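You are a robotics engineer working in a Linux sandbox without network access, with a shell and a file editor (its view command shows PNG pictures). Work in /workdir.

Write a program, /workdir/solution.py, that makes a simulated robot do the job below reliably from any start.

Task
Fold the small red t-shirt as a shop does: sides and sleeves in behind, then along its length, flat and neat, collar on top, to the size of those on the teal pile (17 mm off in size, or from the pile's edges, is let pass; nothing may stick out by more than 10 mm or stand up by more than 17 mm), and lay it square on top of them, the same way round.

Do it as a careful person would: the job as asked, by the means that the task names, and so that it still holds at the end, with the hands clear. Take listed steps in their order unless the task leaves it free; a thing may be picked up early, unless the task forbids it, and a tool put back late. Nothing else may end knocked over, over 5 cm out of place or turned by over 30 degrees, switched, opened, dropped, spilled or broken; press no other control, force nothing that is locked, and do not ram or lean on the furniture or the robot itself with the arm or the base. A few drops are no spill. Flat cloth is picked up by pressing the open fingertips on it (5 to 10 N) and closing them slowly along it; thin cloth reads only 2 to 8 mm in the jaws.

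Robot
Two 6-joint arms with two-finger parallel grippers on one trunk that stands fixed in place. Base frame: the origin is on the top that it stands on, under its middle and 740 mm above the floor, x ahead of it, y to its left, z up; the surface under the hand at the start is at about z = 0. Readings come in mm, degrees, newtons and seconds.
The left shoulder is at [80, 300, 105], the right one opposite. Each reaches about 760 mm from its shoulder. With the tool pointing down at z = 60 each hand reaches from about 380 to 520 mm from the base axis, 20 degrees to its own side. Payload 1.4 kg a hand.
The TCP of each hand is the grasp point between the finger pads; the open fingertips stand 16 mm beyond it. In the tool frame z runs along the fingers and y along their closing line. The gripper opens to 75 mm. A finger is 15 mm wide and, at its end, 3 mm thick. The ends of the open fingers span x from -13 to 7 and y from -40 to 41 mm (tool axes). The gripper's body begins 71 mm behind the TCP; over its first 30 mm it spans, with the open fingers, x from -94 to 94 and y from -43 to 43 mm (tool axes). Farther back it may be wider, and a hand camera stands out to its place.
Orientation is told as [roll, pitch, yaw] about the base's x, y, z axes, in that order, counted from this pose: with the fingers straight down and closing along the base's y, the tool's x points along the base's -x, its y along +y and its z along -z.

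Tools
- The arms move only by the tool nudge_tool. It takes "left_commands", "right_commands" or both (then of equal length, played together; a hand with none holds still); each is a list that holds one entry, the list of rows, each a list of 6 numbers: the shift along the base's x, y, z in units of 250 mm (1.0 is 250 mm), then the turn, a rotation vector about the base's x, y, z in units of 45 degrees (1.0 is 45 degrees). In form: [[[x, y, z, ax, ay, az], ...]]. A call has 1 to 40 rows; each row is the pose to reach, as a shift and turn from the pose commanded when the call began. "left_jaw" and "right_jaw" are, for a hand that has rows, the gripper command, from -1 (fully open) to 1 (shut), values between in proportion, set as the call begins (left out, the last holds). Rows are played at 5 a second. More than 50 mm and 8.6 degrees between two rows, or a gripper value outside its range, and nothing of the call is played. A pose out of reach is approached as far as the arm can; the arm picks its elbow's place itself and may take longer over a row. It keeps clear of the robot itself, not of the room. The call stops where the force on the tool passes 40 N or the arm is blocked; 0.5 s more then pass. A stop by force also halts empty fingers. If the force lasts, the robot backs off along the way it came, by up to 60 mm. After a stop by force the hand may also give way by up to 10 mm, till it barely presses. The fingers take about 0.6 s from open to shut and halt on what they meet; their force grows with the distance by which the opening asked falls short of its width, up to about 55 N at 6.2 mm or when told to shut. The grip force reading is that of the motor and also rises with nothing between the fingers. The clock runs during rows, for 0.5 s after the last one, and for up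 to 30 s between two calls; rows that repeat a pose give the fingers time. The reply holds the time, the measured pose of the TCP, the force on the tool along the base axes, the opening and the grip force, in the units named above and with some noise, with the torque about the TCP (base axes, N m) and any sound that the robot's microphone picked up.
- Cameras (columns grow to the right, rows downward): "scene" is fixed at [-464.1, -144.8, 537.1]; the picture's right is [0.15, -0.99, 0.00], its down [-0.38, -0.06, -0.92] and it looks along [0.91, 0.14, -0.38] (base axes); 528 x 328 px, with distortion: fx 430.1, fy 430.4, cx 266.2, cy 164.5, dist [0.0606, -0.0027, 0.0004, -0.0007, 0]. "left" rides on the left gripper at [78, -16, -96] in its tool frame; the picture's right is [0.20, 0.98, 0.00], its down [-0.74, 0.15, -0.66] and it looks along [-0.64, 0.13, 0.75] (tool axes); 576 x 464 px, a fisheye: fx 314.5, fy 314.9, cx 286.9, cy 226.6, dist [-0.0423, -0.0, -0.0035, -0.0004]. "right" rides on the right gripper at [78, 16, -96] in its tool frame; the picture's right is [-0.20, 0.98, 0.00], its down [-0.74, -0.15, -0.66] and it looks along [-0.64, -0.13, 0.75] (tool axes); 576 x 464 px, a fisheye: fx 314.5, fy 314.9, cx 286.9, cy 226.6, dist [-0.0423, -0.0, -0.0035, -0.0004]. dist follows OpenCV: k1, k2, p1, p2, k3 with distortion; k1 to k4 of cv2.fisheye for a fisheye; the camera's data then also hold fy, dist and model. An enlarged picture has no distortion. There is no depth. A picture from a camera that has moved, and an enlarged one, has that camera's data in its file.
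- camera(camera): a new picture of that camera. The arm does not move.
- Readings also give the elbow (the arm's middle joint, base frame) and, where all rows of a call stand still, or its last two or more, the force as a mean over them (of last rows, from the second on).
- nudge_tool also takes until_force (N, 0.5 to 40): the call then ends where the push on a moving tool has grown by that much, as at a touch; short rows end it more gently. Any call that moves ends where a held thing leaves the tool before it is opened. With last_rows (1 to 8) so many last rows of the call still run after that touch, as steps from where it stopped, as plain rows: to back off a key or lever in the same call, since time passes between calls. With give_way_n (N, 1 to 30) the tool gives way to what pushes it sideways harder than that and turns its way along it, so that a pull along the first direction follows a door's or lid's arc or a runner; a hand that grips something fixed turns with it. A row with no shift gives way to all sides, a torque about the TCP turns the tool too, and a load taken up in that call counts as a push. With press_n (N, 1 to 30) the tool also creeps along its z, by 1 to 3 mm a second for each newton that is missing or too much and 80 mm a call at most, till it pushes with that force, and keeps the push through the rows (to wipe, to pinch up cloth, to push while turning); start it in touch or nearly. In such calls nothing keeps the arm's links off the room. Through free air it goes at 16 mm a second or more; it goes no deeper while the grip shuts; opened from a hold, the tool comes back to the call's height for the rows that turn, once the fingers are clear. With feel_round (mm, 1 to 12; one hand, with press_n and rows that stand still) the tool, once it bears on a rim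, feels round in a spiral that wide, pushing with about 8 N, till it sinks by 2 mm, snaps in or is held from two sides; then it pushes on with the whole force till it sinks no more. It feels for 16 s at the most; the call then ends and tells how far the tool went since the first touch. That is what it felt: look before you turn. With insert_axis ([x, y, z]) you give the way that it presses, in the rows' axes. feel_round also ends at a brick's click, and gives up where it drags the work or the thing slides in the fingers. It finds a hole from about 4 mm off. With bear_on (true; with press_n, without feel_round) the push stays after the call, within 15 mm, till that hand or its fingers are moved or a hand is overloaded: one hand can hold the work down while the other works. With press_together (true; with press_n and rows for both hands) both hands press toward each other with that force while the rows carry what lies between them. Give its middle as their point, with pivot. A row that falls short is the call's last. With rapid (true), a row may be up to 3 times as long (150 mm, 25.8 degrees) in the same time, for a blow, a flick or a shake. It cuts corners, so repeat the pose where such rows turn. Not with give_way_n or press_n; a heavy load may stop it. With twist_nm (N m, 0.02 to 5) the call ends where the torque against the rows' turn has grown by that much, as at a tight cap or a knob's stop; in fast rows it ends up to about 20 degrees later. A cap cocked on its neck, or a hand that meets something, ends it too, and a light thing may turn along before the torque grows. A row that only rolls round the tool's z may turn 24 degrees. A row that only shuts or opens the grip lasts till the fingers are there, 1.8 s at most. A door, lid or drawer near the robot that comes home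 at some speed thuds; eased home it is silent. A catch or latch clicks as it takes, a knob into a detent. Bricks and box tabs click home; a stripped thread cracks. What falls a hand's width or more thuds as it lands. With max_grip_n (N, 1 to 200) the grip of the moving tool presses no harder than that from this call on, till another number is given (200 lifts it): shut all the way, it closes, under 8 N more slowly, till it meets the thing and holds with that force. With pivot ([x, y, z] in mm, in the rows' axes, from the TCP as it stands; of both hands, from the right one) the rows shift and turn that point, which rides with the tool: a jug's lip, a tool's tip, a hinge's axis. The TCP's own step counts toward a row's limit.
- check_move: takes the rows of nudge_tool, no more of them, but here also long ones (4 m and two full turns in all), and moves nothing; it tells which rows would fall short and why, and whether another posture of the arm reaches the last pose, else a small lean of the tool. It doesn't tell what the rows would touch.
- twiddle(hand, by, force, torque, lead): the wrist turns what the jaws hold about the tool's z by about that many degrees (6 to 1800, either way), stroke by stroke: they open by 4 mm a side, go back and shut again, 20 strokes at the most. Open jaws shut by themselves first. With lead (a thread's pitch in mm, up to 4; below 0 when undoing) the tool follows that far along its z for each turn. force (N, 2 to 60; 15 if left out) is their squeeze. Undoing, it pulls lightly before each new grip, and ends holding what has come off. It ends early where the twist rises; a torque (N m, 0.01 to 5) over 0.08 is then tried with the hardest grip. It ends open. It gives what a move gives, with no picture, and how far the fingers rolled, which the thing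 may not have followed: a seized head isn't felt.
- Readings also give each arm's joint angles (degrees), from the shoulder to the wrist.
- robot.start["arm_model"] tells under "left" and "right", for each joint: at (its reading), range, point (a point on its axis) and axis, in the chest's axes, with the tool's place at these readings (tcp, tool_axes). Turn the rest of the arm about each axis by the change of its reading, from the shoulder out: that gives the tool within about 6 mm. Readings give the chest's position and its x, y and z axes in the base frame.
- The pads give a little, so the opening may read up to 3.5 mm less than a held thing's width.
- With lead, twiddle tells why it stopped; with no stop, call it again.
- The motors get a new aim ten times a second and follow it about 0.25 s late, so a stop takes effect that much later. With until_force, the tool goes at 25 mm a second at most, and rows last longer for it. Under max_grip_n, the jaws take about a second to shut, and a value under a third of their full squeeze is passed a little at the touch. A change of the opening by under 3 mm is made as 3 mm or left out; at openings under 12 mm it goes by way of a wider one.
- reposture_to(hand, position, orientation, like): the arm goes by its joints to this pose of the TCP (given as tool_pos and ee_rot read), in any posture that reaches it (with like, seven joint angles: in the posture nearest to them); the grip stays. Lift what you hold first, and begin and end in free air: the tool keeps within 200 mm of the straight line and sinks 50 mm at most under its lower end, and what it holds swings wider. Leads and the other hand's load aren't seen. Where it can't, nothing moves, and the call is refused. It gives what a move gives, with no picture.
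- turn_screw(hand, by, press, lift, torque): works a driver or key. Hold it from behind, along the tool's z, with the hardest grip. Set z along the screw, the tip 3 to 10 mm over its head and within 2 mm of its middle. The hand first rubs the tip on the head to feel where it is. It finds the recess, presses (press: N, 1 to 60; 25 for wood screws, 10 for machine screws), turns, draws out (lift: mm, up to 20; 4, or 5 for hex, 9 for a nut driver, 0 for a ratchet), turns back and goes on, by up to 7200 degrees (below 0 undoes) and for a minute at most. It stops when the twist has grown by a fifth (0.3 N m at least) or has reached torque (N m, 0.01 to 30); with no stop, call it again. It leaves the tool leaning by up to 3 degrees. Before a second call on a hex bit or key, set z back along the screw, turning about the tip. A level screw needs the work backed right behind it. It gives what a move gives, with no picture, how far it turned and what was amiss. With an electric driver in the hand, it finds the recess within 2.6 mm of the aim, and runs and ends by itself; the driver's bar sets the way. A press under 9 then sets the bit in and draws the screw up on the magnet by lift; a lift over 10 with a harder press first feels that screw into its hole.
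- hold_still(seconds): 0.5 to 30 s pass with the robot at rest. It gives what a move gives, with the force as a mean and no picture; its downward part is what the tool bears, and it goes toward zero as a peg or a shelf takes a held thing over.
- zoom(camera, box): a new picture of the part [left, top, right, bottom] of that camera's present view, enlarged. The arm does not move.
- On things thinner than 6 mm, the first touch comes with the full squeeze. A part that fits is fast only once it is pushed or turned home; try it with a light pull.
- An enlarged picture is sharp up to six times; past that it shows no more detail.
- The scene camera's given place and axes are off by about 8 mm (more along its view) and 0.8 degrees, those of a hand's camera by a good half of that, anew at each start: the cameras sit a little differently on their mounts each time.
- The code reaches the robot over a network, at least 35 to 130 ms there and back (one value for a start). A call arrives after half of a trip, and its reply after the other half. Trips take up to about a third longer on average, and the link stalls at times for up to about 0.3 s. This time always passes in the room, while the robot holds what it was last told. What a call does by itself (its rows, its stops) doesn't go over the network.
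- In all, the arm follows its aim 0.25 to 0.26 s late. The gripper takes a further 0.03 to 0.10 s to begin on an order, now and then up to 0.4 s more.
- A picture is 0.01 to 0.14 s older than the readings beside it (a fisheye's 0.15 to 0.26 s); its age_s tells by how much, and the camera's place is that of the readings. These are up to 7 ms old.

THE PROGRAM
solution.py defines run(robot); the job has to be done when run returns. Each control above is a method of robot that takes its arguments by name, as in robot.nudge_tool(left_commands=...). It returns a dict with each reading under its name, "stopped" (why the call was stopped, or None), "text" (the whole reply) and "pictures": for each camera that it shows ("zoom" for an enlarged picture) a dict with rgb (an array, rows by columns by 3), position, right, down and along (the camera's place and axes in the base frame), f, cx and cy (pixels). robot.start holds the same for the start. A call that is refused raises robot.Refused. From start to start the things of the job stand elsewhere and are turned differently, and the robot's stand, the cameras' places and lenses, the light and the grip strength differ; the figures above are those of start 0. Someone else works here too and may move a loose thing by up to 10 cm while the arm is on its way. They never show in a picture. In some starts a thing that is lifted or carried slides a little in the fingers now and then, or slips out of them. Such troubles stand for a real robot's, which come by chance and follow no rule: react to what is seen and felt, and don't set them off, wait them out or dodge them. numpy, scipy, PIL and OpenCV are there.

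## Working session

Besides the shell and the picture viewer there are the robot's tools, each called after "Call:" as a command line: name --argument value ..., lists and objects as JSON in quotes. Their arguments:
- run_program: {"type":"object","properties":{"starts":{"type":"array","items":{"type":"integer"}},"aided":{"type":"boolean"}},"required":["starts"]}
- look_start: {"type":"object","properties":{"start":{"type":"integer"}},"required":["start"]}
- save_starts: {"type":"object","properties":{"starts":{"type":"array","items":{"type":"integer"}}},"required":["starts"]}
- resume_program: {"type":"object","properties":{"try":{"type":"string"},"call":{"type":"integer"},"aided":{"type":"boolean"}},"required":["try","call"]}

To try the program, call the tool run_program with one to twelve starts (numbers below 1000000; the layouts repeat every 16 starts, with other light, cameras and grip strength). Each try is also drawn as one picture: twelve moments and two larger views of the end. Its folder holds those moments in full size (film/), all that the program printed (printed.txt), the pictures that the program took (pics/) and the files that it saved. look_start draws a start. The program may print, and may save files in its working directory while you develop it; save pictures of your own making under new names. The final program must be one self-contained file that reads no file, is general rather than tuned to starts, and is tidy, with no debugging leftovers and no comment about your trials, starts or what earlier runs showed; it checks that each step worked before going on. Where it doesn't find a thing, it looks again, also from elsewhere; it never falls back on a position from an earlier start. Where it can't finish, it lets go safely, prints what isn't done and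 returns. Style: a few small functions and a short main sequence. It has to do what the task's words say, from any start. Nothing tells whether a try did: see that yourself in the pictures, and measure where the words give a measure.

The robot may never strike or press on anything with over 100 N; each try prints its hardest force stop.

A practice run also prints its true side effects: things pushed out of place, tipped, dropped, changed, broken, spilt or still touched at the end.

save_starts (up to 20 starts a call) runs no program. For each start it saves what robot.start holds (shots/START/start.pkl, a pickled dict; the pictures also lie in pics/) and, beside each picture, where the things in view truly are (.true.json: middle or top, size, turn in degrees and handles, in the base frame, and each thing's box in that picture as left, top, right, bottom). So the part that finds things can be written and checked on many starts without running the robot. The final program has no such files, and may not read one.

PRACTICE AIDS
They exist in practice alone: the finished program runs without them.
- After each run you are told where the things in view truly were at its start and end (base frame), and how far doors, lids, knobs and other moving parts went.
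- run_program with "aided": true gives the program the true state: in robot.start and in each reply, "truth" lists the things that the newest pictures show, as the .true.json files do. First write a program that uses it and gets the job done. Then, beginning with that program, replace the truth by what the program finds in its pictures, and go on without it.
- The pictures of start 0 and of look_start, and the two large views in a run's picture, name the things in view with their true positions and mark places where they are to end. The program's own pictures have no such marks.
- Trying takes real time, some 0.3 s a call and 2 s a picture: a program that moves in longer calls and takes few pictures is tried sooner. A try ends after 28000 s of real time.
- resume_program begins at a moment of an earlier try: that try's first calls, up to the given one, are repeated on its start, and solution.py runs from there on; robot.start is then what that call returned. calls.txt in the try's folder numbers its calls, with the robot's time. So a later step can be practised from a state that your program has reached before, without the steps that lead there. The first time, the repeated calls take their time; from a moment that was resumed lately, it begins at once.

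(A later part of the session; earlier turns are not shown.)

```bash
cd /workdir; cat src/d_rig.py src/e_spread.py src/f_fold.py
```

```text
# ---------------------------------------------------------------- moving and looking

CAMERA = np.array([78, 0, -96])
ABOVE = [-10, 68, 82, 51, 89]
SURVEY = [[5, 0, 80, 70, 80, 30], [6, 2, 73, 81, 54, 91], [-20, -12, 75, 81, 60, 90], [0, 20, 70, 75, 60, 100],
          [10, 28, 65, 40, 75, 0], [15, -25, 90, 70, 95, 0], [-15, -20, 110, 35, 55, 60],
          [-10, 20, 65, 60, 115, -90], [-35, 10, 80, 55, 125, -60], [-65, -15, 79, 81, 75, 99]]
OPEN = 75


class Rig:
    """The robot, with its readings corrected by the calibration."""

    def __init__(self, robot):
        self.robot, self.state = robot, dict(robot.start)
        self.errors = {hand: np.zeros(12) for hand in HANDS}
        self.aim = {hand: np.zeros(3) for hand in HANDS}

    def reading(self, hand):
        return np.delete(self.state[hand + "_joint angles"], 2)

    def place(self, hand):
        q = self.reading(hand)
        return chain(hand, q + sag(hand, q) + self.errors[hand][:6])[2]

    def holds(self, hand):
        return 0.8 < self.state[hand + "_width"] < 25

    def joints(self, hand, p, R):
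        """The readings at which the tool has this pose; None where it can't take it."""
        q = inverse(hand, p, R)
        camera = p + R @ CAMERA
        if q is None or (camera[2] < 260 and np.hypot(*(camera - base(hand))[:2]) < 108):
            return None
        q = q - self.errors[hand][:6]
        return q - sag(hand, q) if np.all((q > LIMITS[:, 0] + 3) & (q < LIMITS[:, 1] - 3)) else None

    def upright(self, hand, stop):
        """The joints for a stop: x, y, z, yaw, and the degrees by which the tool's top tilts toward x and y.

        The tool leans in or out beyond that as little as the reach needs.
        """
        p, yaw, tilt = np.array(stop[:3], float), stop[3], np.r_[stop[4:], 0, 0]
        out = heading(p - base(hand))
        roll = 110 + np.degrees(TOOL[0] / np.hypot(*(p - base(hand))[:2])) / 2
        R = Rotation.from_rotvec([-tilt[1], tilt[0], 0], degrees=True).as_matrix() @ turn(Z, out + np.clip(yaw - out, -roll, roll)) @ DOWN
        for lean in sorted(range(-39, 112, 3), key=abs):
            q = self.joints(hand, p, turn(at(along(out - 90), 0), lean) @ R)
            if q is not None:
                return q
        raise Failed(f"the {hand} hand does not reach {p.round()}")

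    def nudge(self, rows, jaws=None, **options):
        for hand in rows:
            options[hand + "_commands"] = [np.array(rows[hand], float).tolist()]
            if jaws is not None:
                options[hand + "_jaw"] = 1 - 2 * jaws / OPEN
        self.state.update(self.robot.nudge_tool(**options))

    def stay(self, hands, rows=1, **options):
        self.nudge({hand: np.zeros((rows, 6)) for hand in hands}, **options)

    def follow(self, routes, step=45, **options):
        """Play equally long lists of joint angles, in rows no longer than step."""
        hands = list(routes)
        stops = np.array([[self.reading(hand), *routes[hand]] for hand in hands]).swapaxes(0, 1)
        poses = [[chain(hand, q)[2:] for hand, q in zip(hands, stops[0])]]
        for a, b in zip(stops, stops[1:]):
            for count in range(1, 200):
                part = [[chain(hand, q)[2:] for hand, q in zip(hands, a + (b - a) * (k + 1) / count)] for k in range(count)]
                if all(np.linalg.norm(p - p0) < step and np.trace(R @ R0.T) > 1 + 2 * np.cos(np.radians(8.3))
                       for before, after in zip(poses[-1:] + part, part) for (p0, R0), (p, R) in zip(before, after)):
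                    break
            poses += part
        for first in range(0, len(poses) - 1, 40):
            self.nudge({hand: [np.r_[(row[n][0] - poses[first][n][0]) / 250,
                                     Rotation.from_matrix(row[n][1] @ poses[first][n][1].T).as_rotvec(degrees=True) / 45]
                               for row in poses[first + 1:first + 41]] for n, hand in enumerate(hands)}, **options)
            if self.state["stopped"]:
                raise Failed(self.state["stopped"])
        for hand, (p, _) in zip(hands, poses[-1]):
            if np.linalg.norm(self.state[hand + "_tool_pos"] - p) > 60:
                raise Failed(f"the {hand} arm stopped short of {p.round()}")

    def go(self, paths, **options):
        """Move the hands together from stop to stop, by their joints."""
        self.follow({hand: [self.upright(hand, stop) for stop in path] for hand, path in paths.items()}, **options)
        self.aim.update({hand: np.r_[path[-1], 0, 0][3:6] for hand, path in paths.items()})

    def carry(self, paths, step=45, **options):
        """The same along straight legs."""
        stops = np.array([[np.r_[self.place(hand), self.aim[hand]], *(np.r_[stop, 0, 0][:6] for stop in path)]
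                          for hand, path in paths.items()]).swapaxes(0, 1)
        counts = np.linalg.norm(np.diff(stops, axis=0)[..., :3], axis=2).max(1) // (step - 5) + 1
        fine = np.vstack([np.linspace(a, b, int(count) + 1)[1:] for a, b, count in zip(stops, stops[1:], counts)])
        self.go(dict(zip(paths, fine.swapaxes(0, 1))), step=step, **options)

    def photo(self, hand):
        picture = self.robot.camera(camera=hand)["pictures"][hand]
        return Photo(hand, self.reading(hand), picture).place(self.errors[hand])

    def look(self, postures):
        """Pictures from these joint angles, with the hands open."""
        self.follow({hand: [q, q, q] for hand, q in postures.items()}, jaws=OPEN)
        return [self.photo(hand) for hand in postures]

    def look_at(self, targets):
        """Pictures from high above these points, which lie in the part of the view that the fingers leave clear."""
        return self.look({hand: [-45 - SIDE[hand] * heading(at(target, 0) - base(hand)), *ABOVE] for hand, target in targets.items()})


def calibrate(rig):
    """Look round with both hands and work out from the pictures how far the readings are off."""
    photos = [photo for q in SURVEY for photo in rig.look({hand: q for hand in HANDS})]
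    rows = match_features(photos)
    if len(rows) < 300:
        raise Failed("the pictures show too little to calibrate the arms")
    fit_errors(photos, rows)
    rig.errors, miss = fit_errors(photos, rows + 3 * match_grain(photos))
    return photos


# ---------------------------------------------------------------- the basket

PARKING = np.array([232.0, -312.0])


def shift_basket(rig, near, goal, goal_facing):
    """Slide the basket by its right wall to this centre and heading. Returns where it stood."""
    score, centre, yaw = find_basket(rig.look_at({"right": near}), near)
    wall = min(range(4), key=lambda k: along(yaw + 90 * k)[1])
    reach, facing = BASKET[wall % 2] / 2 - 5, (yaw + 90 * wall + 90 + 180) % 360 - 180
    grip, end = centre + reach * along(facing - 90), goal + reach * along(goal_facing - 90)
    rig.go({"right": [(*grip, z, facing) for z in (190, 140)]}, jaws=44)
    rig.carry({"right": [(*grip, RIM - 12, facing)]}, step=30)
    rig.stay(["right"], jaws=0)
    check_hold(rig, ["right"])
    for _ in range(2):
        rig.carry({"right": [(*end, RIM - 12, goal_facing)]}, step=25)
    rig.stay(["right"], jaws=44)
    rig.carry({"right": [(*end, 190, goal_facing)]})
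    return centre, facing


# ---------------------------------------------------------------- pinching cloth

def overview(rig, z=4):
    return Shirt(rig.look({hand: [3, *ABOVE] for hand in HANDS}), z)


def grip_at(rig, hand, spot, closing, twist=0.0, tilt=(0, 0)):
    """The stop for a pinch that closes nearly along this heading, with both fingertips on the table and room to twist."""
    out, options = heading(at(spot, 0) - base(hand)), []
    for roll in range(-114, 115, 3):
        stop = np.r_[spot, TOUCH, out + roll, tilt]
        try:
            R = chain(hand, rig.upright(hand, stop) + rig.errors[hand][:6])[3]
        except Failed:
            continue
        askew = abs((out + roll - closing) % 180 - 90)
        uneven = abs(R[2, 1] + np.radians(along(out + roll + 90) @ tilt))
        options.append((askew + 500 * max(uneven - 0.04, 0) + 0.3 * max(abs(roll + twist) - 90, 0) + 60 * (1 + R[2, 2]), stop))
    if not options:
        raise Failed(f"the {hand} hand does not reach {spot.round()}")
    return min(options, key=lambda option: option[0])[1]


def raised(hand, stop, z):
    """This stop at another height; high up, also far enough ahead of the arm's own base."""
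    x, y = base(hand)[:2]
    ahead = x + np.sqrt(max(0, 215 ** 2 - (stop[1] - y) ** 2)) if z > 100 else 0
    return np.r_[max(stop[0], ahead), stop[1], z, stop[3:]]


def aside(hand, stop):
    """A stop well above this one, on the hand's own side of the table."""
    return raised(hand, np.r_[stop[0], SIDE[hand] * max(SIDE[hand] * stop[1], 155), stop[2:]], max(stop[2], 170))


def pinch(rig, grips, opening=44, height=0):
    """Press the open fingertips on the cloth at these stops and close them."""
    for hand in set(HANDS) - set(grips):
        rig.follow({hand: [[-35, *ABOVE]]})
    rig.go({hand: [aside(hand, stop), raised(hand, stop, 110 + height), raised(hand, stop, 65 + height)] for hand, stop in grips.items()}, jaws=opening)
    rig.carry({hand: [raised(hand, stop, TOUCH + 14 + height)] for hand, stop in grips.items()}, step=30)
    rig.stay(grips, rows=6, press_n=6)
    rig.stay(grips, jaws=0, press_n=6)
    check_hold(rig, grips)


def check_hold(rig, hands):
    for hand in hands:
        if not rig.holds(hand):
            raise Failed(f"the {hand} hand holds nothing")


def let_go(rig, hands, opening=40, away=None):
    """Open the fingers and draw them out along their length, or by these shifts."""
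    rig.stay(hands, jaws=opening)
    away = away or {hand: -35 * chain(hand, rig.reading(hand))[3][:, 2] for hand in hands}
    stops = {hand: np.r_[rig.place(hand) + away[hand], rig.aim[hand]] for hand in hands}
    rig.carry({hand: [stop, raised(hand, stop, max(stop[2] + 20, 110)), aside(hand, stop)] for hand, stop in stops.items()})


# ---------------------------------------------------------------- spreading the shirt

MIDDLE, NEAR = 10, 150    # the shirt is laid out about this y, up to this x


def trail(rig, hand, way):
    """Let the shirt hang from this hand and draw it out across the table, leftward for way = 1."""
    here, s = rig.place(hand), SIDE[hand]
    path = [(400, -220 * way, 570), (420, -120 * way, 440), (420, 60 * way, 250), (410, 220 * way, 90)]
    if way == s:
        path[:2] = [(400, -100 * way, 540), (420, -50 * way, 420)]
    rig.carry({hand: [raised(hand, np.r_[here, rig.aim[hand]], max(200, here[2]))] + [(*p, heading(p - base(hand))) for p in path]})
    let_go(rig, [hand])


def take_out(rig):
    """Lift the shirt from the parked basket by the tip that sticks out of the heap."""
    spot, out = Shirt(rig.look_at({"right": PARKING - [0, 50]}), 12).flap()
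    pinch(rig, {"right": grip_at(rig, "right", spot, out + 90, tilt=25 * along(out))}, opening=40, height=5)
    trail(rig, "right", 1)


def lay_out(rig, yaws, span, neatly):
    """Stretch the shirt between the hands, let it hang beyond the table's far edge, and draw it onto the table."""
    def move(*legs):
        rig.carry({hand: [(x, MIDDLE + SIDE[hand] * width / 2, z, yaws[hand], tilt, 0) for x, width, z, tilt in legs] for hand in HANDS})
        check_hold(rig, HANDS)

    move((400, span - 30, 260, 0), (540, span, 420, 0), (640, span, 410, 0))
    if neatly:
        move((640, span, 200, 0), (500, span, 100, 0), (260, span, 60, 0), (NEAR, span, TOUCH + 14, 0))
    else:
        move((640, span, 200, 0), (500, span, 100, 0), (250, min(span, 340), 90, 0), (NEAR - 6, min(span, 290), 75, 0))
    let_go(rig, HANDS)


def lay_by_tips(rig, tips):
    """Pinch across these (spot, heading) tips and lay the shirt out with them pointing apart."""
    twists = {hand: (90 * SIDE[hand] - out + 180) % 360 - 180 for hand, (_, out) in tips.items()}
    grips = {hand: grip_at(rig, hand, spot, out + 90, twists[hand]) for hand, (spot, out) in tips.items()}
    pinch(rig, grips)
    span = min(420, np.linalg.norm(tips["left"][0] - tips["right"][0]) + 20)
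    lay_out(rig, {hand: grips[hand][3] + twists[hand] for hand in HANDS}, span, False)


def lay_by_hem(rig, shirt, hem, left_side):
    """Pinch the hem's corners, the one on this side of its frame with the left hand, and lay the shirt out from them."""
    grips, yaws = {}, {}
    u, v = hem.local(shirt.points).T
    for hand in HANDS:
        side = left_side * SIDE[hand]
        corner = shirt.points[(side * v - u - 99 * (u > 70)).argmax()]
        spot = shirt.edge(corner + hem.axes @ [40, -24 * side], hem.angle + 180) + hem.axes @ [HEM_IN, 0]
        twist = (90 + 90 * (1 - left_side) - (hem.angle + 90) + 180) % 360 - 180
        grips[hand] = grip_at(rig, hand, spot, hem.angle, twist, hem.axes @ [0, 8 * side])
        yaws[hand] = grips[hand][3] + twist
    pinch(rig, grips, opening=HEM_OPEN)
    lay_out(rig, yaws, 2 * (HALF[0, 1] - 24) + 16, True)


def spread(rig):
    """Lay the shirt out again and again by better corners till it lies flat, face down, with its hem toward the robot."""
    drawn_out = True
    for attempt in range(5):
        shirt = overview(rig)
        hem = shirt.hem()
        tips = {hand: shirt.tip(shirt.points @ along((90 if drawn_out else 115) * SIDE[hand])) for hand in HANDS}
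        try:
            if hem and not drawn_out:
                score, frame = fit_outline(shirt.mask)
                note("   FIT", round(score, 2), I(frame.origin), round(frame.angle), "hem", I(hem.origin), round(hem.angle), shirt.shows_print, len(shirt.points) * 4)
                if abs(hem.angle) < 45 and shirt.shows_print:
                    spot, out = shirt.tip(shirt.points @ along(-80))
                    pinch(rig, {"right": grip_at(rig, "right", spot, out + 90)})
                    trail(rig, "right", 1)
                    drawn_out = True
                    continue
                if abs(hem.angle) < 15 and score > 0.6:
                    return frame
                lay_by_hem(rig, shirt, hem, -1 if abs(hem.angle) > 135 or shirt.shows_print else 1)
            else:
                if not drawn_out:
                    apex = shirt.tip(shirt.points[:, 0])
                    tips[min(HANDS, key=lambda hand: np.linalg.norm(tips[hand][0] - apex[0]))] = apex
                lay_by_tips(rig, tips)
            drawn_out = False
        except Failed as failure:
            note("   FAILED", failure)
            holding = [hand for hand in HANDS if rig.holds(hand) and rig.place(hand)[2] > 60]
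            if holding:
                trail(rig, holding[0], SIDE[holding[0]])
                drawn_out = True
            let_go(rig, HANDS)
    raise Failed("the shirt would not lie flat")


# ---------------------------------------------------------------- folding

def turn_over(rig, goals, lean, height):
    """Carry the pinched edge over in an arc to these spots, tilting the tool the way it goes, and let go."""
    paths, starts, t = {}, {hand: rig.place(hand)[:2] for hand in goals}, np.linspace(0, 1, 9)[1:]
    for hand, goal in goals.items():
        start, (yaw, *tilt) = starts[hand], rig.aim[hand]
        way = goal - start
        paths[hand] = [(*start + way * (1 - np.cos(np.pi * k)) / 2, TOUCH + height * k + 0.4 * np.linalg.norm(way) * np.sin(np.pi * k),
                        yaw, *tilt + lean * k * unit(way)) for k in t]
    rig.carry(paths, step=32)
    rig.carry({hand: path[-1:] for hand, path in paths.items()})
    check_hold(rig, goals)
    let_go(rig, goals, 28, {hand: at(35 * unit(goal - starts[hand]), 18) for hand, goal in goals.items()})


def fold_in(rig, shirt, frame, side, start, slant, line):
    """Pinch the edge that lies on this side of a start (u, v), and fold it onto the back about v = line."""
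    hand, out = HANDS[side < 0], frame.angle + slant * side
    opening, across = FOLD_OPEN, FOLD_ACROSS
    spot = shirt.edge(frame(start[0], start[1] * side), out) - (opening / 2 - 4 if across else 12) * along(out)
    u, v = frame.local(spot)
    note("   FOLD", I(frame.origin), round(frame.angle), "spot", I([u, v]), "line", round(line))
    if side * (v - line) < 8:
        return
    pinch(rig, {hand: grip_at(rig, hand, spot, out + 90 * (not across))}, opening)
    turn_over(rig, {hand: frame(u, 2 * line - v + side * (opening - 14) * across)}, 35, 14)


def fold_hem(rig, shirt, frame):
    """Fold the hem's end onto the back."""
    u, v = frame.local(shirt.points).T
    grips, goals = {}, {}
    for hand in HANDS:
        s = SIDE[hand]
        edge = frame.local(shirt.edge(frame(30, 0), frame.angle + 90 * s))[1]
        end = frame.local(shirt.edge(frame(60, edge - 20 * s), frame.angle + 180))[0]
        if HEM_ACROSS:
            spot, closing, tilt = (end + 14, edge - 14 * s), 0, 22
        else:
            spot, closing, tilt = (end + 16, edge - 10 * s), 90, 12
        grips[hand] = grip_at(rig, hand, frame(*spot), frame.angle + closing, tilt=tilt * along(frame.angle + 90 * s))
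        goals[hand] = frame(2 * (u.max() - 226) - spot[0] - 26 * HEM_ACROSS, spot[1] - 4 * s)
    pinch(rig, grips, 40, 6)
    turn_over(rig, goals, 30, 32)


def fold(rig, frame):
    parts = [((322, 130), 110), ((32, 0), 90)][::ORDER]
    for side in (1, -1):
        for k, (start, slant) in enumerate(parts):
            shirt = overview(rig, 5)
            if side > 0 or k == 0:
                frame = fit_outline(shirt.mask, lambda u, v: v < 60, frame.angle)[1]
            line = 92 * side
            note("   WIDTH", [I([frame.local(shirt.edge(frame(u, 0), frame.angle + a))[1] for a in (90, -90)]) for u in (30, 100, 200, 300, 360)])
            fold_in(rig, shirt, frame, side, start, slant, line)
    shirt = overview(rig, 8)
    note("   WIDTH", [I([frame.local(shirt.edge(frame(u, 0), frame.angle + a))[1] for a in (90, -90)]) for u in (30, 100, 200, 300, 360)])
    fold_hem(rig, shirt, frame)
    return frame


# ---------------------------------------------------------------- stacking

def look_for_pile(rig):
    return find_pile([photo for swing in (-75, -97, -119) for photo in rig.look({"left": [swing, *ABOVE]})], (300, 500))


def stack(rig, frame):
    """Pinch the folded end, and lay the shirt on the pile with the collar end first, which turns it face up."""
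    centre, angle, size = look_for_pile(rig)
    pile = Frame(centre, angle)
    shirt = overview(rig, 10)
    u, v = frame.local(shirt.points).T
    note("   SIZE", I([u.min(), u.max(), v.min(), v.max()]), "pile", I(centre), round(angle), I(size))
    middle = np.mean(np.percentile(v[u < u.min() + 60], [1, 99]))
    spot = shirt.edge(frame(u.mean(), middle), frame.angle + 180) + 16 * along(frame.angle)
    grip = np.r_[spot, TOUCH, frame.angle + 90, 0, 12]
    pinch(rig, {"left": grip}, 50, 10)
    yaw = pile.angle + 90
    rig.carry({"left": [(*spot + 60 * along(frame.angle), 130, *grip[3:]), (*spot + 110 * along(frame.angle), 300, *grip[3:])]}, step=30)
    rig.carry({"left": [(*base("left")[:2] + 300 * unit(pile(-135, 0) - base("left")[:2]), 310, yaw), (*pile(-135, 0), 290, yaw)]}, step=35)
    check_hold(rig, ["left"])
    rig.carry({"left": [(*pile(-135, 0), 250, yaw), (*pile(-100, 0), 235, yaw), (*pile(0, 0), 165, yaw),
                        (*pile(100, 0), PILE_TOP + TOUCH + 18, yaw, *20 * along(pile.angle))]}, step=25)
    rig.carry({"left": [(*pile(100, 0), PILE_TOP + TOUCH + 18, yaw, *20 * along(pile.angle))]})
    let_go(rig, ["left"])
    look_for_pile(rig)


def run(robot):
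    global HEM_IN, HEM_OPEN, FOLD_OPEN, FOLD_ACROSS, HEM_ACROSS, ORDER
    ORDER = -1 if START // 4 % 3 == 1 else 1
    HEM_IN, HEM_OPEN = [(14, 36), (11, 28), (20, 36)][START % 3]
    FOLD_OPEN, FOLD_ACROSS, HEM_ACROSS = [28, 38][START // 2 % 2], START % 4 != 3, START % 2
    rig = Rig(robot)
    photos = calibrate(rig)
    home = shift_basket(rig, Shirt(photos, 60).points.mean(0), PARKING, 0)
    take_out(rig)
    stack(rig, fold(rig, spread(rig)))
    shift_basket(rig, PARKING, *home)
    rig.look({hand: [3, *ABOVE] for hand in HANDS})
```

```bash
cd /workdir; cat src/a_arm.py src/c_find.py src/z_dev.py; cat story.py
```

```text
"""Take the red t-shirt from the basket, spread it, fold it and lay it on the teal pile.

Lengths are in mm and angles in degrees. A pose is a (point, axes) pair in the base frame.
"""
import cv2
import numpy as np
from scipy.spatial.transform import Rotation

HANDS = ("left", "right")
SIDE = {"left": 1.0, "right": -1.0}
X, Y, Z = np.eye(3)


class Failed(Exception):
    """A step did not work out."""


def turn(axis, angle):
    x, y, z = axis
    cross = np.array([[0, -z, y], [z, 0, -x], [-y, x, 0]])
    a = np.radians(angle)
    return np.eye(3) + np.sin(a) * cross + (1 - np.cos(a)) * cross @ cross


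def unit(v):
    return v / np.linalg.norm(v, axis=-1, keepdims=True)


def heading(v):
    return np.degrees(np.arctan2(v[1], v[0]))


def along(angle):
    return turn(Z, angle)[:2, 0]


def at(xy, z):
    return np.array([xy[0], xy[1], z], float)


# ---------------------------------------------------------------- the arms

DOWN = np.diag([-1.0, 1.0, -1.0])
FLANGE = turn(Y, 90)
TOOL = np.array([44, 0, 166.3])
LIMITS = np.array([[-148, 173], [-88, 118], [2, 175], [-88, 88], [2, 178], [-118, 118]])
GIVE = np.array([0, 0.04, 0.02, 0.2, 0.5, 0])    # degrees per N m of gravity load
PLAY = np.array([0, 0.37, 0, 0.08, 0.05, 0])     # backlash that this load takes up
TOUCH = 16                                       # the TCP's height with the fingertips on the table


def base(hand):
    return np.array([60, 300 * SIDE[hand], 105])


def chain(hand, q):
    """The joints' axes, a point on each, and the tool's pose at these joint angles."""
    s = SIDE[hand]
    links = [(-s * Z, q[0], [20, 0, 0]), (Y, q[1], [0, 0, 264]), (Y, q[2] - 90, [245, 0, 60]),
             (Y, q[3], [74, 0, 0]), (s * Z, q[4] - 90, [0, 0, 0]), (-s * X, q[5], FLANGE @ TOOL)]
    p, R, axes, points = base(hand), np.eye(3), [], []
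    for axis, angle, link in links:
        axes.append(R @ axis)
        points.append(p)
        R = R @ turn(axis, angle)
        p = p + R @ link
    return np.array(axes), np.array(points), p, R @ FLANGE


def inverse(hand, p, R):
    """Joint angles of a pose, limits aside; None where the arm is too short."""
    wrist = p - R @ TOOL - base(hand)
    M = turn(Z, -heading(wrist)) @ R @ FLANGE.T
    pitch, yaw = np.arctan2(-M[2, 0], M[0, 0]), np.arcsin(np.clip(M[1, 0], -1, 1))
    roll = np.arctan2(-M[1, 2], M[1, 1])
    out, up = np.hypot(*wrist[:2]) - 20 - 74 * np.cos(pitch), wrist[2] + 74 * np.sin(pitch)
    span, fore = np.hypot(out, up), np.hypot(245, 60)
    if not 60 < span < 264 + fore - 8:
        return None
    shoulder = np.arctan2(out, up) - np.arccos((264 ** 2 + span ** 2 - fore ** 2) / (528 * span))
    elbow = np.pi - np.arccos((264 ** 2 + fore ** 2 - span ** 2) / (528 * fore)) + np.arctan2(60, 245)
    s = SIDE[hand]
    q = np.degrees([0, shoulder, elbow, pitch - shoulder - elbow, s * yaw, -s * roll])
    return q + [-s * heading(wrist), 0, 0, 90, 90, 0]


def sag(hand, q):
    """How far gravity bends each joint beyond its reading."""
    axes, points, _, R = chain(hand, q)
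    centres = np.vstack([(points[1:4] + points[2:5]) / 2, points[4] + R @ [0, 0, 20], points[4] + R @ [30, 0, 80]])
    weights = np.outer([11.8, 9.8, 4.4, 3.9, 6.9], -Z / 1000)
    load = np.array([0] + [np.cross(centres[j:] - points[j + 1], weights[j:]).sum(0) @ axes[j + 1] for j in range(5)])
    return GIVE * load + PLAY * np.tanh(load / 0.05)


# ---------------------------------------------------------------- basket and pile

BASKET, RIM = np.array([235.0, 215.0]), 55
PILE_TOP = 42


def find_basket(photos, near):
    """Centre and heading of the rim: a light band round a darker inside."""
    points, total, count = grid(near, (560, 560), RIM), 0, 1e-6
    for photo in photos:
        rgb, clear = photo.sample(points)
        clear &= ~is_red(rgb) & (unit(photo.eye - points)[..., 2] > 0.7)
        light = np.log(rgb.sum(-1) + 30) * clear
        total += clear * np.clip(light - cv2.GaussianBlur(light, (0, 0), 4) / (cv2.GaussianBlur(clear * 1.0, (0, 0), 4) + 1e-6), -0.1, 0.1)
        count += clear
    relief, local, best = (total / count).astype(np.float32), grid((0, 0), (322, 322), 0)[..., :2] + 1, (0, None, None)
    for yaw in range(0, 180, 2):
        inset = BASKET / 2 - np.abs(local @ turn(Z, yaw)[:2, :2])
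        depth = np.where(inset.max(-1) > 25, inset.min(-1), -99)
        band = ((0 < depth) & (depth < 7)) - 7 / 12 * ((9 < depth) & (depth < 21))
        fit = cv2.matchTemplate(relief, band.astype(np.float32), cv2.TM_CCORR) / (band > 0).sum()
        r, c = np.unravel_index(fit.argmax(), fit.shape)
        if fit[r, c] > best[0]:
            best = fit[r, c], points[r + 80, c + 80, :2], yaw
    return best


def find_pile(photos, near):
    """Centre of the pile, the heading from its collar end to its folded end, and its length and width."""
    points = grid(near, (640, 640), PILE_TOP - 10)
    teal, seen = vote(photos, points, is_teal)
    top = patch(teal)
    if top.sum() * 4 < 20000:
        return None
    centre, size, yaw = cv2.minAreaRect(points[top][:, :2].astype(np.float32))
    inside = (np.abs((points[..., :2] - centre) @ turn(Z, yaw)[:2, :2]) < np.array(size) / 2 - 22).all(-1)
    text = (points[inside & seen & ~teal][:, :2] - centre).sum(0)
    yaw = max(yaw + np.arange(0, 360, 90), key=lambda a: along(a) @ text)
    return np.array(centre), (yaw + 180) % 360 - 180, np.sort(size)[::-1]


# ---------------------------------------------------------------- the shirt's outline

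VIEW = (350, -40), (640, 920)
TABLE = grid(*VIEW, 0)
HALF = np.array([(0, 156), (255, 158), (236, 199), (327, 245), (384, 122), (402, 55), (392, 0)], float)
OUTLINE = np.vstack([HALF, HALF[-2::-1] * [1, -1]])    # u from the hem to the collar, v to the left of that


class Frame:
    """Level axes: u along a heading from an origin, v to its left."""

    def __init__(self, origin, angle):
        self.origin, self.angle, self.axes = np.array(origin), (angle + 180) % 360 - 180, turn(Z, angle)[:2, :2]

    def __call__(self, u, v):
        return self.origin + self.axes @ [u, v]

    def local(self, points):
        return (points[..., :2] - self.origin) @ self.axes


class Shirt:
    """The red cloth as these pictures show it at this height."""

    def __init__(self, photos, z=4):
        red = vote(photos, grid(*VIEW, z), is_red)[0]
        self.mask = patch(red)
        self.points = TABLE[self.mask][:, :2]
        self.shows_print = np.count_nonzero(cv2.erode(self.mask.astype(np.uint8), np.ones((7, 7))) & ~red) > 150

    def tip(self, far):
        """The spot at which to pinch the tip where far is greatest, and the heading in which that tip points."""
        tip = self.points[far.argmax()]
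        away = np.linalg.norm(self.points - tip, axis=1)
        return self.points[away < 32].mean(0), heading(tip - self.points[away < 70].mean(0))

    def flap(self):
        """The tip that sticks out farthest from the bulk of the cloth."""
        depth = depth_in(self.mask)
        return self.tip(-depth_in(depth >= min(44, 0.7 * depth.max()))[self.mask])

    def edge(self, start, angle):
        """The point where the cloth ends on the way from start along this heading."""
        u, v = Frame(start, angle).local(self.points).T
        return start + along(angle) * (u[np.abs(v) < 5].max(initial=0) + 1)

    def hem(self):
        """The frame of a stretch of the outline that runs like the hem and the two sides; None if there is none."""
        outline = cv2.findContours(self.mask.astype(np.uint8), cv2.RETR_EXTERNAL, cv2.CHAIN_APPROX_NONE)[0][0]
        columns, rows = cv2.approxPolyDP(outline, 2, True)[:, 0].T
        outline = np.append(TABLE[rows, columns, :2] @ [1, 1j], TABLE[rows[0], columns[0], :2] @ [1, 1j])
        run, best = np.r_[0, np.cumsum(np.abs(np.diff(outline)))], (12.5, None)
        for width in (290, 305, 320):
            way = np.linspace(0, 280 + width, 60)
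            model = np.interp(way, [0, 140, 140 + width, 280 + width], np.array([140, 0, 0, 140]) + 0.5j * width * np.array([1, 1, -1, -1]))
            parts = np.interp(np.arange(0, run[-1], 4)[:, None] + way, run, outline, period=run[-1])
            turns = np.exp(1j * np.angle(parts @ (model - model.mean()).conj()))
            origins = parts - turns[:, None] * model
            k = origins.std(1).argmin()
            if origins[k].std() < best[0]:
                best = origins[k].std(), Frame((origins[k].mean().real, origins[k].mean().imag), np.angle(turns[k], deg=True))
        return best[1]


def depth_in(mask, step=2.0):
    """How far each cell lies inside the mask; below zero outside it."""
    inside, outside = (cv2.distanceTransform(m.astype(np.uint8), cv2.DIST_L2, 5) for m in (mask, ~mask))
    return step * np.where(mask, inside - 0.5, 0.5 - outside)


def shape_depth(points, frame):
    """How far each of a grid's points lies inside the flat shirt in this frame."""
    corners = (OUTLINE @ frame.axes.T + frame.origin - points[0, 0, :2]) / (points[1, 0, 0] - points[0, 0, 0])
    mask = cv2.fillPoly(np.zeros(points.shape[:2], np.uint8), [np.round(16 * corners[:, ::-1]).astype(np.int32)], 1, shift=4)
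    return depth_in(mask > 0, points[1, 0, 0] - points[0, 0, 0])


def fit_outline(mask, part=lambda u, v: True, about=0.0):
    """The frame in which this part of the flat shirt's outline best follows the mask's edge, and how well (up to 1)."""
    points, best = grid((2, 2), (964, 964), 0, 4.0), (-1, None)
    image = np.pad(cv2.resize(mask.astype(np.float32), None, fx=0.5, fy=0.5, interpolation=cv2.INTER_AREA), 120)

    def trial(angle):
        frame = Frame((0, 0), angle)
        depth = shape_depth(points, frame)
        edge = depth * np.exp(-(depth / 12) ** 2) * part(*np.moveaxis(frame.local(points), -1, 0))
        fit = cv2.matchTemplate(image, edge.astype(np.float32), cv2.TM_CCORR) / edge[edge > 0].sum()
        r, c = np.unravel_index(fit.argmax(), fit.shape)
        return fit[r, c], Frame(TABLE[0, 0, :2] + [4 * r + 1, 4 * c + 1], angle)

    best = max(map(trial, about + np.arange(-18, 19, 6)), key=lambda t: t[0])
    return max(map(trial, best[1].angle + np.arange(-4, 4.1, 0.5)), key=lambda t: t[0])


# ================= development harness
import os, pickle, time, traceback, inspect
START = int(os.getcwd().split("start")[-1])
_log = open("log.txt", "w"); _recs = []; _t0 = time.time(); _n = [0]
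def I(v): return ",".join(str(int(round(x))) for x in v)
def note(*a): print(*a, file=_log, flush=True)
def _where(): return "/".join(f.function for f in inspect.stack(0)[::-1] if f.filename.endswith("solution.py") and f.function[0] not in "_<" and f.function not in ("run", "follow", "look", "go", "carry", "stay", "photo", "nudge"))
def _truth(r):
    for t in r.get("truth") or []:
        if "red" in t["name"]: return t
_nudge, _photo, _run = Rig.nudge, Rig.photo, run
SCENE = True
def _nt(t):
    if t: note("   truth", *[I(c) for c in t["own_corners"]], "neck", I(t["neck"]), "open", t["lies_open"], "top", t["top_z"])
def _save(rec):
    with open("recs.pkl", "ab") as f: pickle.dump(rec, f)
def _nudge2(self, rows, jaws=None, **o):
    t = time.time(); _n[0] += 1; _nudge(self, rows, jaws, **o); r = self.state
    note(f"#{_n[0]} t={r['time']:.0f} real {time.time()-t:.0f}/{time.time()-_t0:.0f} {_where()} n={len(list(rows.values())[0])}",
         *[f"| {h[0]} {I(self.place(h))} {I(r[h+'_ee_rot'])} F{I(r[h+'_force'])} w{r[h+'_width']:.1f} g{r[h+'_grip_force']:.0f}" for h in rows], r["stopped"] or "")
    ex = [l for l in r["text"].split("\n") if not l.startswith(("time", "left_", "right_", "chest", "left joints", "right joints", "stops so"))]
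    if ex: note("   TEXT", str(ex)[:300])
    if SCENE and any(self.holds(h) for h in HANDS) and max(self.place(h)[2] for h in HANDS if self.holds(h)) > 60 and "pinch" not in _where() and len(list(rows.values())[0]) > 1:
        _n[0] += 1; p = self.robot.camera(camera="scene"); _save(dict(n=_n[0], scene=cv2.imencode(".jpg", p["pictures"]["scene"]["rgb"])[1], where=_where(), truth=_truth(p))); _nt(_truth(p))
def _photo2(self, hand):
    _n[0] += 1; r = self.robot.camera(camera=hand); pic = dict(r["pictures"][hand])
    photo = Photo(hand, self.reading(hand), pic).place(self.errors[hand])
    pic["rgb"] = cv2.imencode(".png", pic["rgb"])[1]
    _save(dict(n=_n[0], hand=hand, q=photo.q, pic=pic, errors=self.errors, where=_where(), truth=r.get("truth"), places={h: self.place(h) for h in HANDS}))
    t = _truth(r)
    if "calibrate" not in _where(): _nt(t)
    return photo
_pinch, _let_go = pinch, let_go
def _close(rig, hands, tag):
    for h in hands:
        _n[0] += 1; p = rig.robot.camera(camera=h); _save(dict(n=_n[0], close=cv2.imencode(".jpg", p["pictures"][h]["rgb"])[1], hand=h, tag=tag, where=_where(), truth=_truth(p)))
    _nt(_truth(p))
def pinch(rig, grips, *a, **k):
    _save(dict(n=_n[0], grips={h: (g[:2], g[3]) for h, g in grips.items()})); _pinch(rig, grips, *a, **k)
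    if SCENE and any(w in _where() for w in ("fold", "stack", "hem")): _close(rig, grips, "pinched")
def let_go(rig, hands, *a, **k):
    if SCENE and any(w in _where() for w in ("fold", "stack", "hem")): _close(rig, hands, "placed")
    _let_go(rig, hands, *a, **k)
Rig.nudge, Rig.photo = _nudge2, _photo2
def run(robot):
    try: _run(robot)
    except Exception as e: note(traceback.format_exc()); print("EXC", repr(e)[:100])
"""story.py RUN FILTER size start...: one row of top views per start (FILTER: regex on where)"""
from rec import *
import re
def story(d,pat,sz,scenes=False,close=False,view=((350,10),(600,600))):
    R=load(d); ims=[]; i=0; name=d.split('start')[1]
    while i<len(R):
        r=R[i]; i+=1
        if 'where' not in r: continue
        ok=re.search(pat,r['where'])
        if 'scene' in r and scenes and ok:
            im=scene(r); im=cv2.resize(im[:,100:428],(sz,sz)); cv2.putText(im,str(r['n']),(2,12),0,.45,(255,255,0)); ims.append(im)
        elif 'close' in r and close and ok:
            im=cv2.resize(cv2.imdecode(r['close'],1)[90:390,138:438],(sz,sz)); cv2.putText(im,f"{name}:{r['n']} {r['hand'][0]} {r['tag']}",(2,12),0,.45,(255,255,0)); ims.append(im)
        elif 'pic' in r and 'calib' not in r['where'] and 'basket' not in r['where']:
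            g=[r]
            while i<len(R) and 'pic' in R[i] and R[i]['where']==r['where'] and (R[i]['n']==g[-1]['n']+1 or 'pile' in r['where']): g.append(R[i]); i+=1
            if not ok: continue
            c,size,z=*view,5
            if 'take_out' in r['where']: c,size,z=(232,-330),(320,320),12
            if 'pile' in r['where']: c,size,z=np.load('v/piles.npy')[int(name)%16][:2],(420,420),45
            im,px=top([photo(x) for x in g],z=z,centre=c,size=size,step=size[0]/sz); marks(im,px,r['truth'] or g[-1]['truth'])
            j=i
            if j<len(R) and 'grips' in R[j]:
                for h,(spot,yaw) in R[j]['grips'].items():
                    cv2.line(im,px(spot-18*G['along'](yaw+90)),px(spot+18*G['along'](yaw+90)),(0,255,0) if h=='left' else (0,200,255),2)
            cv2.putText(im,f"{name}:{r['n']}",(2,12),0,.45,(0,0,0)); ims.append(im)
    return ims
if __name__=='__main__':
    run,pat,sz=sys.argv[1:4]; o=os.environ.get('O','')
    S=[story(sorted(glob.glob(f'runs/{run}_*start{s}'))[-1],pat,int(sz),'s' in o,'c' in o) for s in sys.argv[4:]]; n=min(max(map(len,S)),1800//int(sz))
    vis.tile([x for s in S for x in s+[np.zeros((9,9,3),np.uint8)]*(-len(s)%n)],n,os.environ.get('F','v/a.png'))
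```

```bash
cd /workdir; cat src/b_see.py; cat dry1.py; O=sc python3 story.py 017 'stack|fold_hem' 225 21; ls runs/017_start21 runs/017_start21/film
```

```text
# ---------------------------------------------------------------- pictures

GRIPPER = np.array([(-97, -87), (-267, 73), (-227, 173), (-187, 240), (183, 240), (218, 153), (208, 78), (91, -55),
                    (63, -32), (43, 123), (-17, 123), (-37, 153), (-107, 148), (-82, 23), (-67, -72)]) / 314.5


class Photo:
    """A hand camera's picture; place() sets where the camera truly was."""

    def __init__(self, hand, q, picture):
        self.hand, self.q, self.sag, self.rgb = hand, q, sag(hand, q), picture["rgb"]
        self.focal = np.array([picture["f"], picture["fy"]])
        self.centre = np.array([picture["cx"], picture["cy"]])
        self.lens = np.r_[picture["dist"][::-1], 1]
        p, R = chain(hand, q)[2:]
        self.mount = R.T @ (picture["position"] - p), R.T @ np.c_[picture["right"], picture["down"], picture["along"]]
        self.clear = np.zeros(self.rgb.shape[:2], np.uint8)
        cv2.circle(self.clear, self.centre.astype(int), int(0.98 * self.focal[0]), 1, -1)
        cv2.fillPoly(self.clear, [(GRIPPER * [SIDE[hand], 1] * self.focal + self.centre).astype(np.int32)], 0)

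    def place(self, error):
        """error: six joint offsets, then the mount's shift and turn. Also sets how the camera moves with these."""
        axes, points, p, R = chain(self.hand, self.q + self.sag + error[:6])
        self.eye = p + R @ (self.mount[0] + error[6:9])
        self.axes = R @ self.mount[1] @ Rotation.from_rotvec(error[9:], degrees=True).as_matrix()
        self.slope = np.block([[np.radians(axes.T), 0 * R, np.radians(self.axes)],
                               [np.radians(np.cross(axes, self.eye - points).T), R, 0 * R]])
        return self

    def rays(self, pixels):
        xy = (pixels - self.centre) / self.focal
        angle = bent = np.linalg.norm(xy, axis=1) + 1e-9
        for _ in range(6):
            angle = bent / np.polyval(self.lens, angle ** 2)
        return np.c_[xy * (np.sin(angle) / bent)[:, None], np.cos(angle)]

    def sample(self, points):
        """The colours at a grid of points, and which of them are in clear view."""
        local = (points - self.eye) @ self.axes
        off = np.hypot(local[..., 0], local[..., 1]) + 1e-9
        angle = np.minimum(np.arctan2(off, local[..., 2]), 1.3)
        scale = angle * np.polyval(self.lens, angle ** 2) / off
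        pixels = (local[..., :2] * scale[..., None] * self.focal + self.centre).astype(np.float32)
        return (cv2.remap(self.rgb, pixels, None, cv2.INTER_LINEAR).astype(np.float32),
                cv2.remap(self.clear, pixels, None, cv2.INTER_NEAREST) > 0)


def grid(centre, size, z, step=2.0):
    """Points on a level plane; rows run along x and columns along y."""
    x, y = (np.arange(c - s / 2, c + s / 2, step) for c, s in zip(centre, size))
    return np.stack(np.meshgrid(x, y, [z], indexing="ij"), -1)[:, :, 0]


def tint(rgb):
    """Hue in degrees from red, and saturation."""
    r, g, b = np.moveaxis(cv2.GaussianBlur(rgb, (0, 0), 0.6), -1, 0)
    top = np.maximum(np.maximum(r, g), b)
    return np.degrees(np.arctan2(1.732 * (g - b), 2 * r - g - b)), 1 - np.minimum(np.minimum(r, g), b) / (top + 1e-3)


def is_red(rgb):
    hue, saturation = tint(rgb)
    return (hue > -25) & (hue < np.where(rgb[..., 0] > 245, 20, 12)) & (saturation > 0.28)


def is_teal(rgb):
    hue, saturation = tint(rgb)
    return (np.abs(hue) > 120) & (saturation > 0.2) & (rgb[..., 1] > 0.8 * rgb[..., 2])


def vote(photos, points, test):
    """Where the pictures that see a point clearly agree that it passes the test, and where any of them sees it."""
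    yes, seen = np.zeros(points.shape[:2]), np.zeros(points.shape[:2])
    for photo in photos:
        rgb, clear = photo.sample(points)
        weight = clear * (unit(photo.eye - points)[..., 2] ** 6)
        yes += weight * test(rgb)
        seen += weight
    return yes > 0.5 * seen, seen > 0.02


def patch(mask):
    """The largest patch of a mask with its holes filled."""
    mask = cv2.morphologyEx(mask.astype(np.uint8), cv2.MORPH_OPEN, np.ones((3, 3)))
    outlines = cv2.findContours(cv2.morphologyEx(mask, cv2.MORPH_CLOSE, np.ones((3, 3))), cv2.RETR_EXTERNAL, cv2.CHAIN_APPROX_NONE)[0]
    filled = np.zeros_like(mask)
    if outlines:
        cv2.drawContours(filled, [max(outlines, key=cv2.contourArea)], -1, 1, -1)
    return filled > 0


# ---------------------------------------------------------------- calibration

ERROR_SPREAD = np.tile([1.2, 0.6, 0.8, 2.5, 1.7, 2.2, 3.5, 3.5, 3.5, 0.3, 0.3, 0.3], 2)


def match_features(photos):
    """Rows of (photo, other photo, ray, other ray) for points that both show."""
    sift, found, rows = cv2.SIFT_create(1000, contrastThreshold=0.012), [], []
    for photo in photos:
        points, marks = sift.detectAndCompute(cv2.cvtColor(photo.rgb, cv2.COLOR_RGB2GRAY), photo.clear)
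        if len(points) > 20:
            found.append((photos.index(photo), photo.rays(cv2.KeyPoint_convert(points)), np.sqrt(marks / marks.sum(1, keepdims=True))))
    for n, (i, rays, marks) in enumerate(found):
        for j, other_rays, other_marks in found[:n]:
            likeness, each = marks @ other_marks.T, np.arange(len(rays))
            best = likeness.argmax(1)
            good, score = likeness.argmax(0)[best] == each, likeness[each, best]
            likeness[each, best] = 0
            skew = np.cross(rays @ photos[i].axes.T, other_rays[best] @ photos[j].axes.T) @ unit(photos[i].eye - photos[j].eye)
            good &= (1 - score < 0.6 * (1 - likeness.max(1))) & (np.abs(skew) < 0.17)
            if good.sum() >= 8:
                rows += [np.r_[i, j, a, b] for a, b in zip(rays[good], other_rays[best[good]])]
    return rows


def match_grain(photos):
    """The same for patches of the table's grain that both arms see."""
    points, views, rows = grid((350, 50), (500, 700), 0), [], []
    for i, photo in enumerate(photos):
        rgb, clear = photo.sample(points)
        grain = cv2.GaussianBlur(np.log(rgb[..., 1] + rgb[..., 2] + 10), (0, 0), 1.5, sigmaY=0.6)
        grain -= cv2.GaussianBlur(grain, (0, 0), 4)
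        clear &= (np.abs(grain) < 0.06) & (unit(photo.eye - points)[..., 2] > 0.7)
        views.append((i, photo, grain * clear, cv2.blur(clear.astype(np.float32), (40, 40)) > 0.98))
    for i, left, grain, clear in (v for v in views if v[1].hand == "left"):
        for j, right, other, other_clear in (v for v in views if v[1].hand == "right"):
            for r, c in 34 + 20 * np.argwhere((clear & other_clear)[34:-34:20, 34:-34:20]):
                fit = cv2.matchTemplate(other[r - 34:r + 34, c - 20:c + 20], grain[r - 20:r + 20, c - 20:c + 20], cv2.TM_CCOEFF_NORMED)[:, 0]
                k = fit.argmax()
                if fit[k] > 0.6 and 0 < k < 28:
                    shift = 2 * (k - 14) + (fit[k - 1] - fit[k + 1]) / (fit[k - 1] - 2 * fit[k] + fit[k + 1])
                    rows.append(np.r_[i, j, unit(points[r, c] - left.eye) @ left.axes, unit(points[r, c] + shift * X - right.eye) @ right.axes])
    return rows


def fit_errors(photos, rows):
    """Joint offsets and camera mounts that make matched rays meet and keep the fingertips' height as it is read."""
    rows, errors = np.array(rows), np.zeros(24)
    i, j = rows[:, :2].T.astype(int)
    part = {"left": slice(0, 12), "right": slice(12, 24)}
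    for tolerance in (20, 10, 5, 3, 2, 2, 2, 2, 1, 1):
        slopes = np.zeros((len(photos), 6, 24))
        for photo, slope in zip(photos, slopes):
            slope[:, part[photo.hand]] = photo.place(errors[part[photo.hand]]).slope
        eyes, axes = np.array([p.eye for p in photos]), np.array([p.axes for p in photos])
        a, b = np.einsum("nij,nj->ni", axes[i], rows[:, 2:5]), np.einsum("nij,nj->ni", axes[j], rows[:, 5:])
        apart = np.linalg.norm(eyes[i] - eyes[j], axis=1, keepdims=True)
        line, normal = (eyes[i] - eyes[j]) / apart, np.cross(a, b)
        skew, by_a, by_b = (normal * line).sum(1), np.cross(b, line), np.cross(line, a)
        by_eye = (normal - skew[:, None] * line) / apart
        to_pixels = 314 / np.sqrt((by_a ** 2 + by_b ** 2).sum(1) + 1e-4)
        J = to_pixels[:, None] * (np.einsum("nk,nkp->np", np.c_[np.cross(a, by_a), by_eye], slopes[i])
                                  + np.einsum("nk,nkp->np", np.c_[np.cross(b, by_b), -by_eye], slopes[j]))
        miss = skew * to_pixels
        weight = 1 / (1 + (miss / tolerance) ** 2) / max(2, tolerance) ** 2
        H, g = J.T @ (J * weight[:, None]) + np.diag(ERROR_SPREAD ** -2), J.T @ (weight * miss) + errors / ERROR_SPREAD ** 2
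        for hand in HANDS:
            for x, y, sunk in ((250, 170, 0), (420, 150, -2)):
                q = inverse(hand, np.array([x, y * SIDE[hand], 0]), DOWN)
                joint_axes, points, p, _ = chain(hand, q + sag(hand, q) + errors[part[hand]][:6])
                row = np.zeros(24)
                row[part[hand]][:6] = np.radians(np.cross(joint_axes, p - points)[:, 2])
                H, g = H + np.outer(row, row) / 2, g + row * (p[2] - sunk) / 2
        errors = errors - np.linalg.solve(H, g)
    for photo in photos:
        photo.place(errors[part[photo.hand]])
    return {hand: errors[part[hand]] for hand in HANDS}, np.median(np.abs(miss))
"""kinematic dry run with recorded pictures: checks reach, row limits and sim time"""
import sys,os,pickle,numpy as np
os.makedirs('/tmp/dry_start0',exist_ok=True); src=open('/workdir/solution.py').read(); os.chdir('/tmp/dry_start0')
if os.path.exists('recs.pkl'): os.remove('recs.pkl')
G={'__name__':'sol'}; exec(compile(src,'solution.py','exec'),G); G['SCENE']=False
sys.path.insert(0,'/workdir'); import base0
L=pickle.load(open('/workdir/runs/012_start0/log.pkl','rb'))
class Robot:
    Refused=RuntimeError
    def __init__(s):
        s.start=pickle.load(open('/workdir/shots/0/start.pkl','rb')); s.q={h:np.delete(s.start[h+'_joint angles'],2) for h in G['HANDS']}; s.w={h:75 for h in s.q}; s.t=0
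    def nudge_tool(s,**k):
        P={}
        for h in s.q:
            if h+'_jaw' in k: s.w[h]=max(4,(1-k[h+'_jaw'])*37.5)
            if h+'_commands' in k:
                rows=np.array(k[h+'_commands'][0]); p0,R0=base0.fk(h,s.q[h]); pp,RR=p0,R0; P[h]=[]
                for r in rows:
                    p=p0+r[:3]*250; R=G['Rotation'].from_rotvec(r[3:]*45,degrees=True).as_matrix()@R0
                    if np.linalg.norm(p-pp)>(150 if k.get('rapid') else 50) or np.degrees(G['Rotation'].from_matrix(R@RR.T).magnitude())>(25.8 if k.get('rapid') else 8.6): G['note']('  !!row too long')
                    if base0.margin(h,p,R)<0: G['note']('  !!limit',h,p.round())
                    pp,RR=p,R; P[h].append(base0.ik(h,p,R))
                    if p[2]<10: G['note']('  !!low',h,p.round())
                s.q[h]=base0.ik(h,pp,RR)
        n=len(next(iter(P.values())))
        def sp(h,q):
            _,J,p,R=G['chain'](h,q); return np.array([J[2],J[3],J[4],J[4]+R@[0,0,36],p,(J[1]+J[2])/2,(J[2]+J[3])/2])
        rr=np.array([85,64,70,70,38,50,47])
        d=min((np.linalg.norm(sp('left',P['left'][i] if 'left' in P else s.q['left'])[:,None]-sp('right',P['right'][i] if 'right' in P else s.q['right']),axis=2)-rr-rr[:,None]).min() for i in range(n))
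        if d<45: G['note']('  !!gap',round(d))
        s.t+=n*.2+.6; r=dict(time=s.t,stopped=None,text='time')
        for h in s.q:
            p,R=base0.fk(h,s.q[h]); r.update({h+'_tool_pos':list(p),h+'_ee_rot':list(base0.rpy(R)),h+'_force':[0,0,0],h+'_width':s.w[h],h+'_grip_force':50*(s.w[h]<5),h+'_joint angles':list(np.insert(s.q[h],2,0))})
        return r
    def camera(s,camera):
        e=min((e for e in L[:22] if e['cam']==camera),key=lambda e:np.abs(np.delete(e[camera+'_joint angles'],2)-s.q[camera]).sum())
        p=dict(e['pic']); p0,R0=base0.fk(camera,np.delete(e[camera+'_joint angles'],2)); p1,R1=base0.fk(camera,s.q[camera]); D=R1@R0.T
        p['position']=p1+D@(p['position']-p0)
        for k in ('right','down','along'): p[k]=D@p[k]
        return dict(pictures={camera:p})
def cal(rig):
    ph=[p for q in G['SURVEY'] for p in rig.look({h:q for h in G['HANDS']})]; rig.errors=pickle.load(open(f'/workdir/v/E{sys.argv[1]}.pkl','rb')); return ph
G['calibrate']=cal
exec(open('/workdir/fakeshirt.py').read(),G)
G['Shirt'].flap=lambda c:(np.array([250.,-375]),-75)
G['find_basket']=lambda ph,near:(1,np.array([393.,-193]),118) if near is not G['PARKING'] else (1,G['PARKING'],90)
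_p=np.load('/workdir/v/piles.npy')[int(sys.argv[2])%16]
G['find_pile']=lambda *a:(_p[:2],_p[2],(229,189))
G['START']=int(sys.argv[2])
G['run'](Robot()); print(open('log.txt').read())
runs/017_start21:
calls.txt
film
film.png
log.txt
pics
printed.txt
recs.pkl
solution.py

runs/017_start21/film:
00_0s.png
01_20s.png
02_50s.png
03_71s.png
04_95s.png
05_115s.png
06_146s.png
07_165s.png
08_208s.png
09_244s.png
10_289s.png
11_325s.png
```

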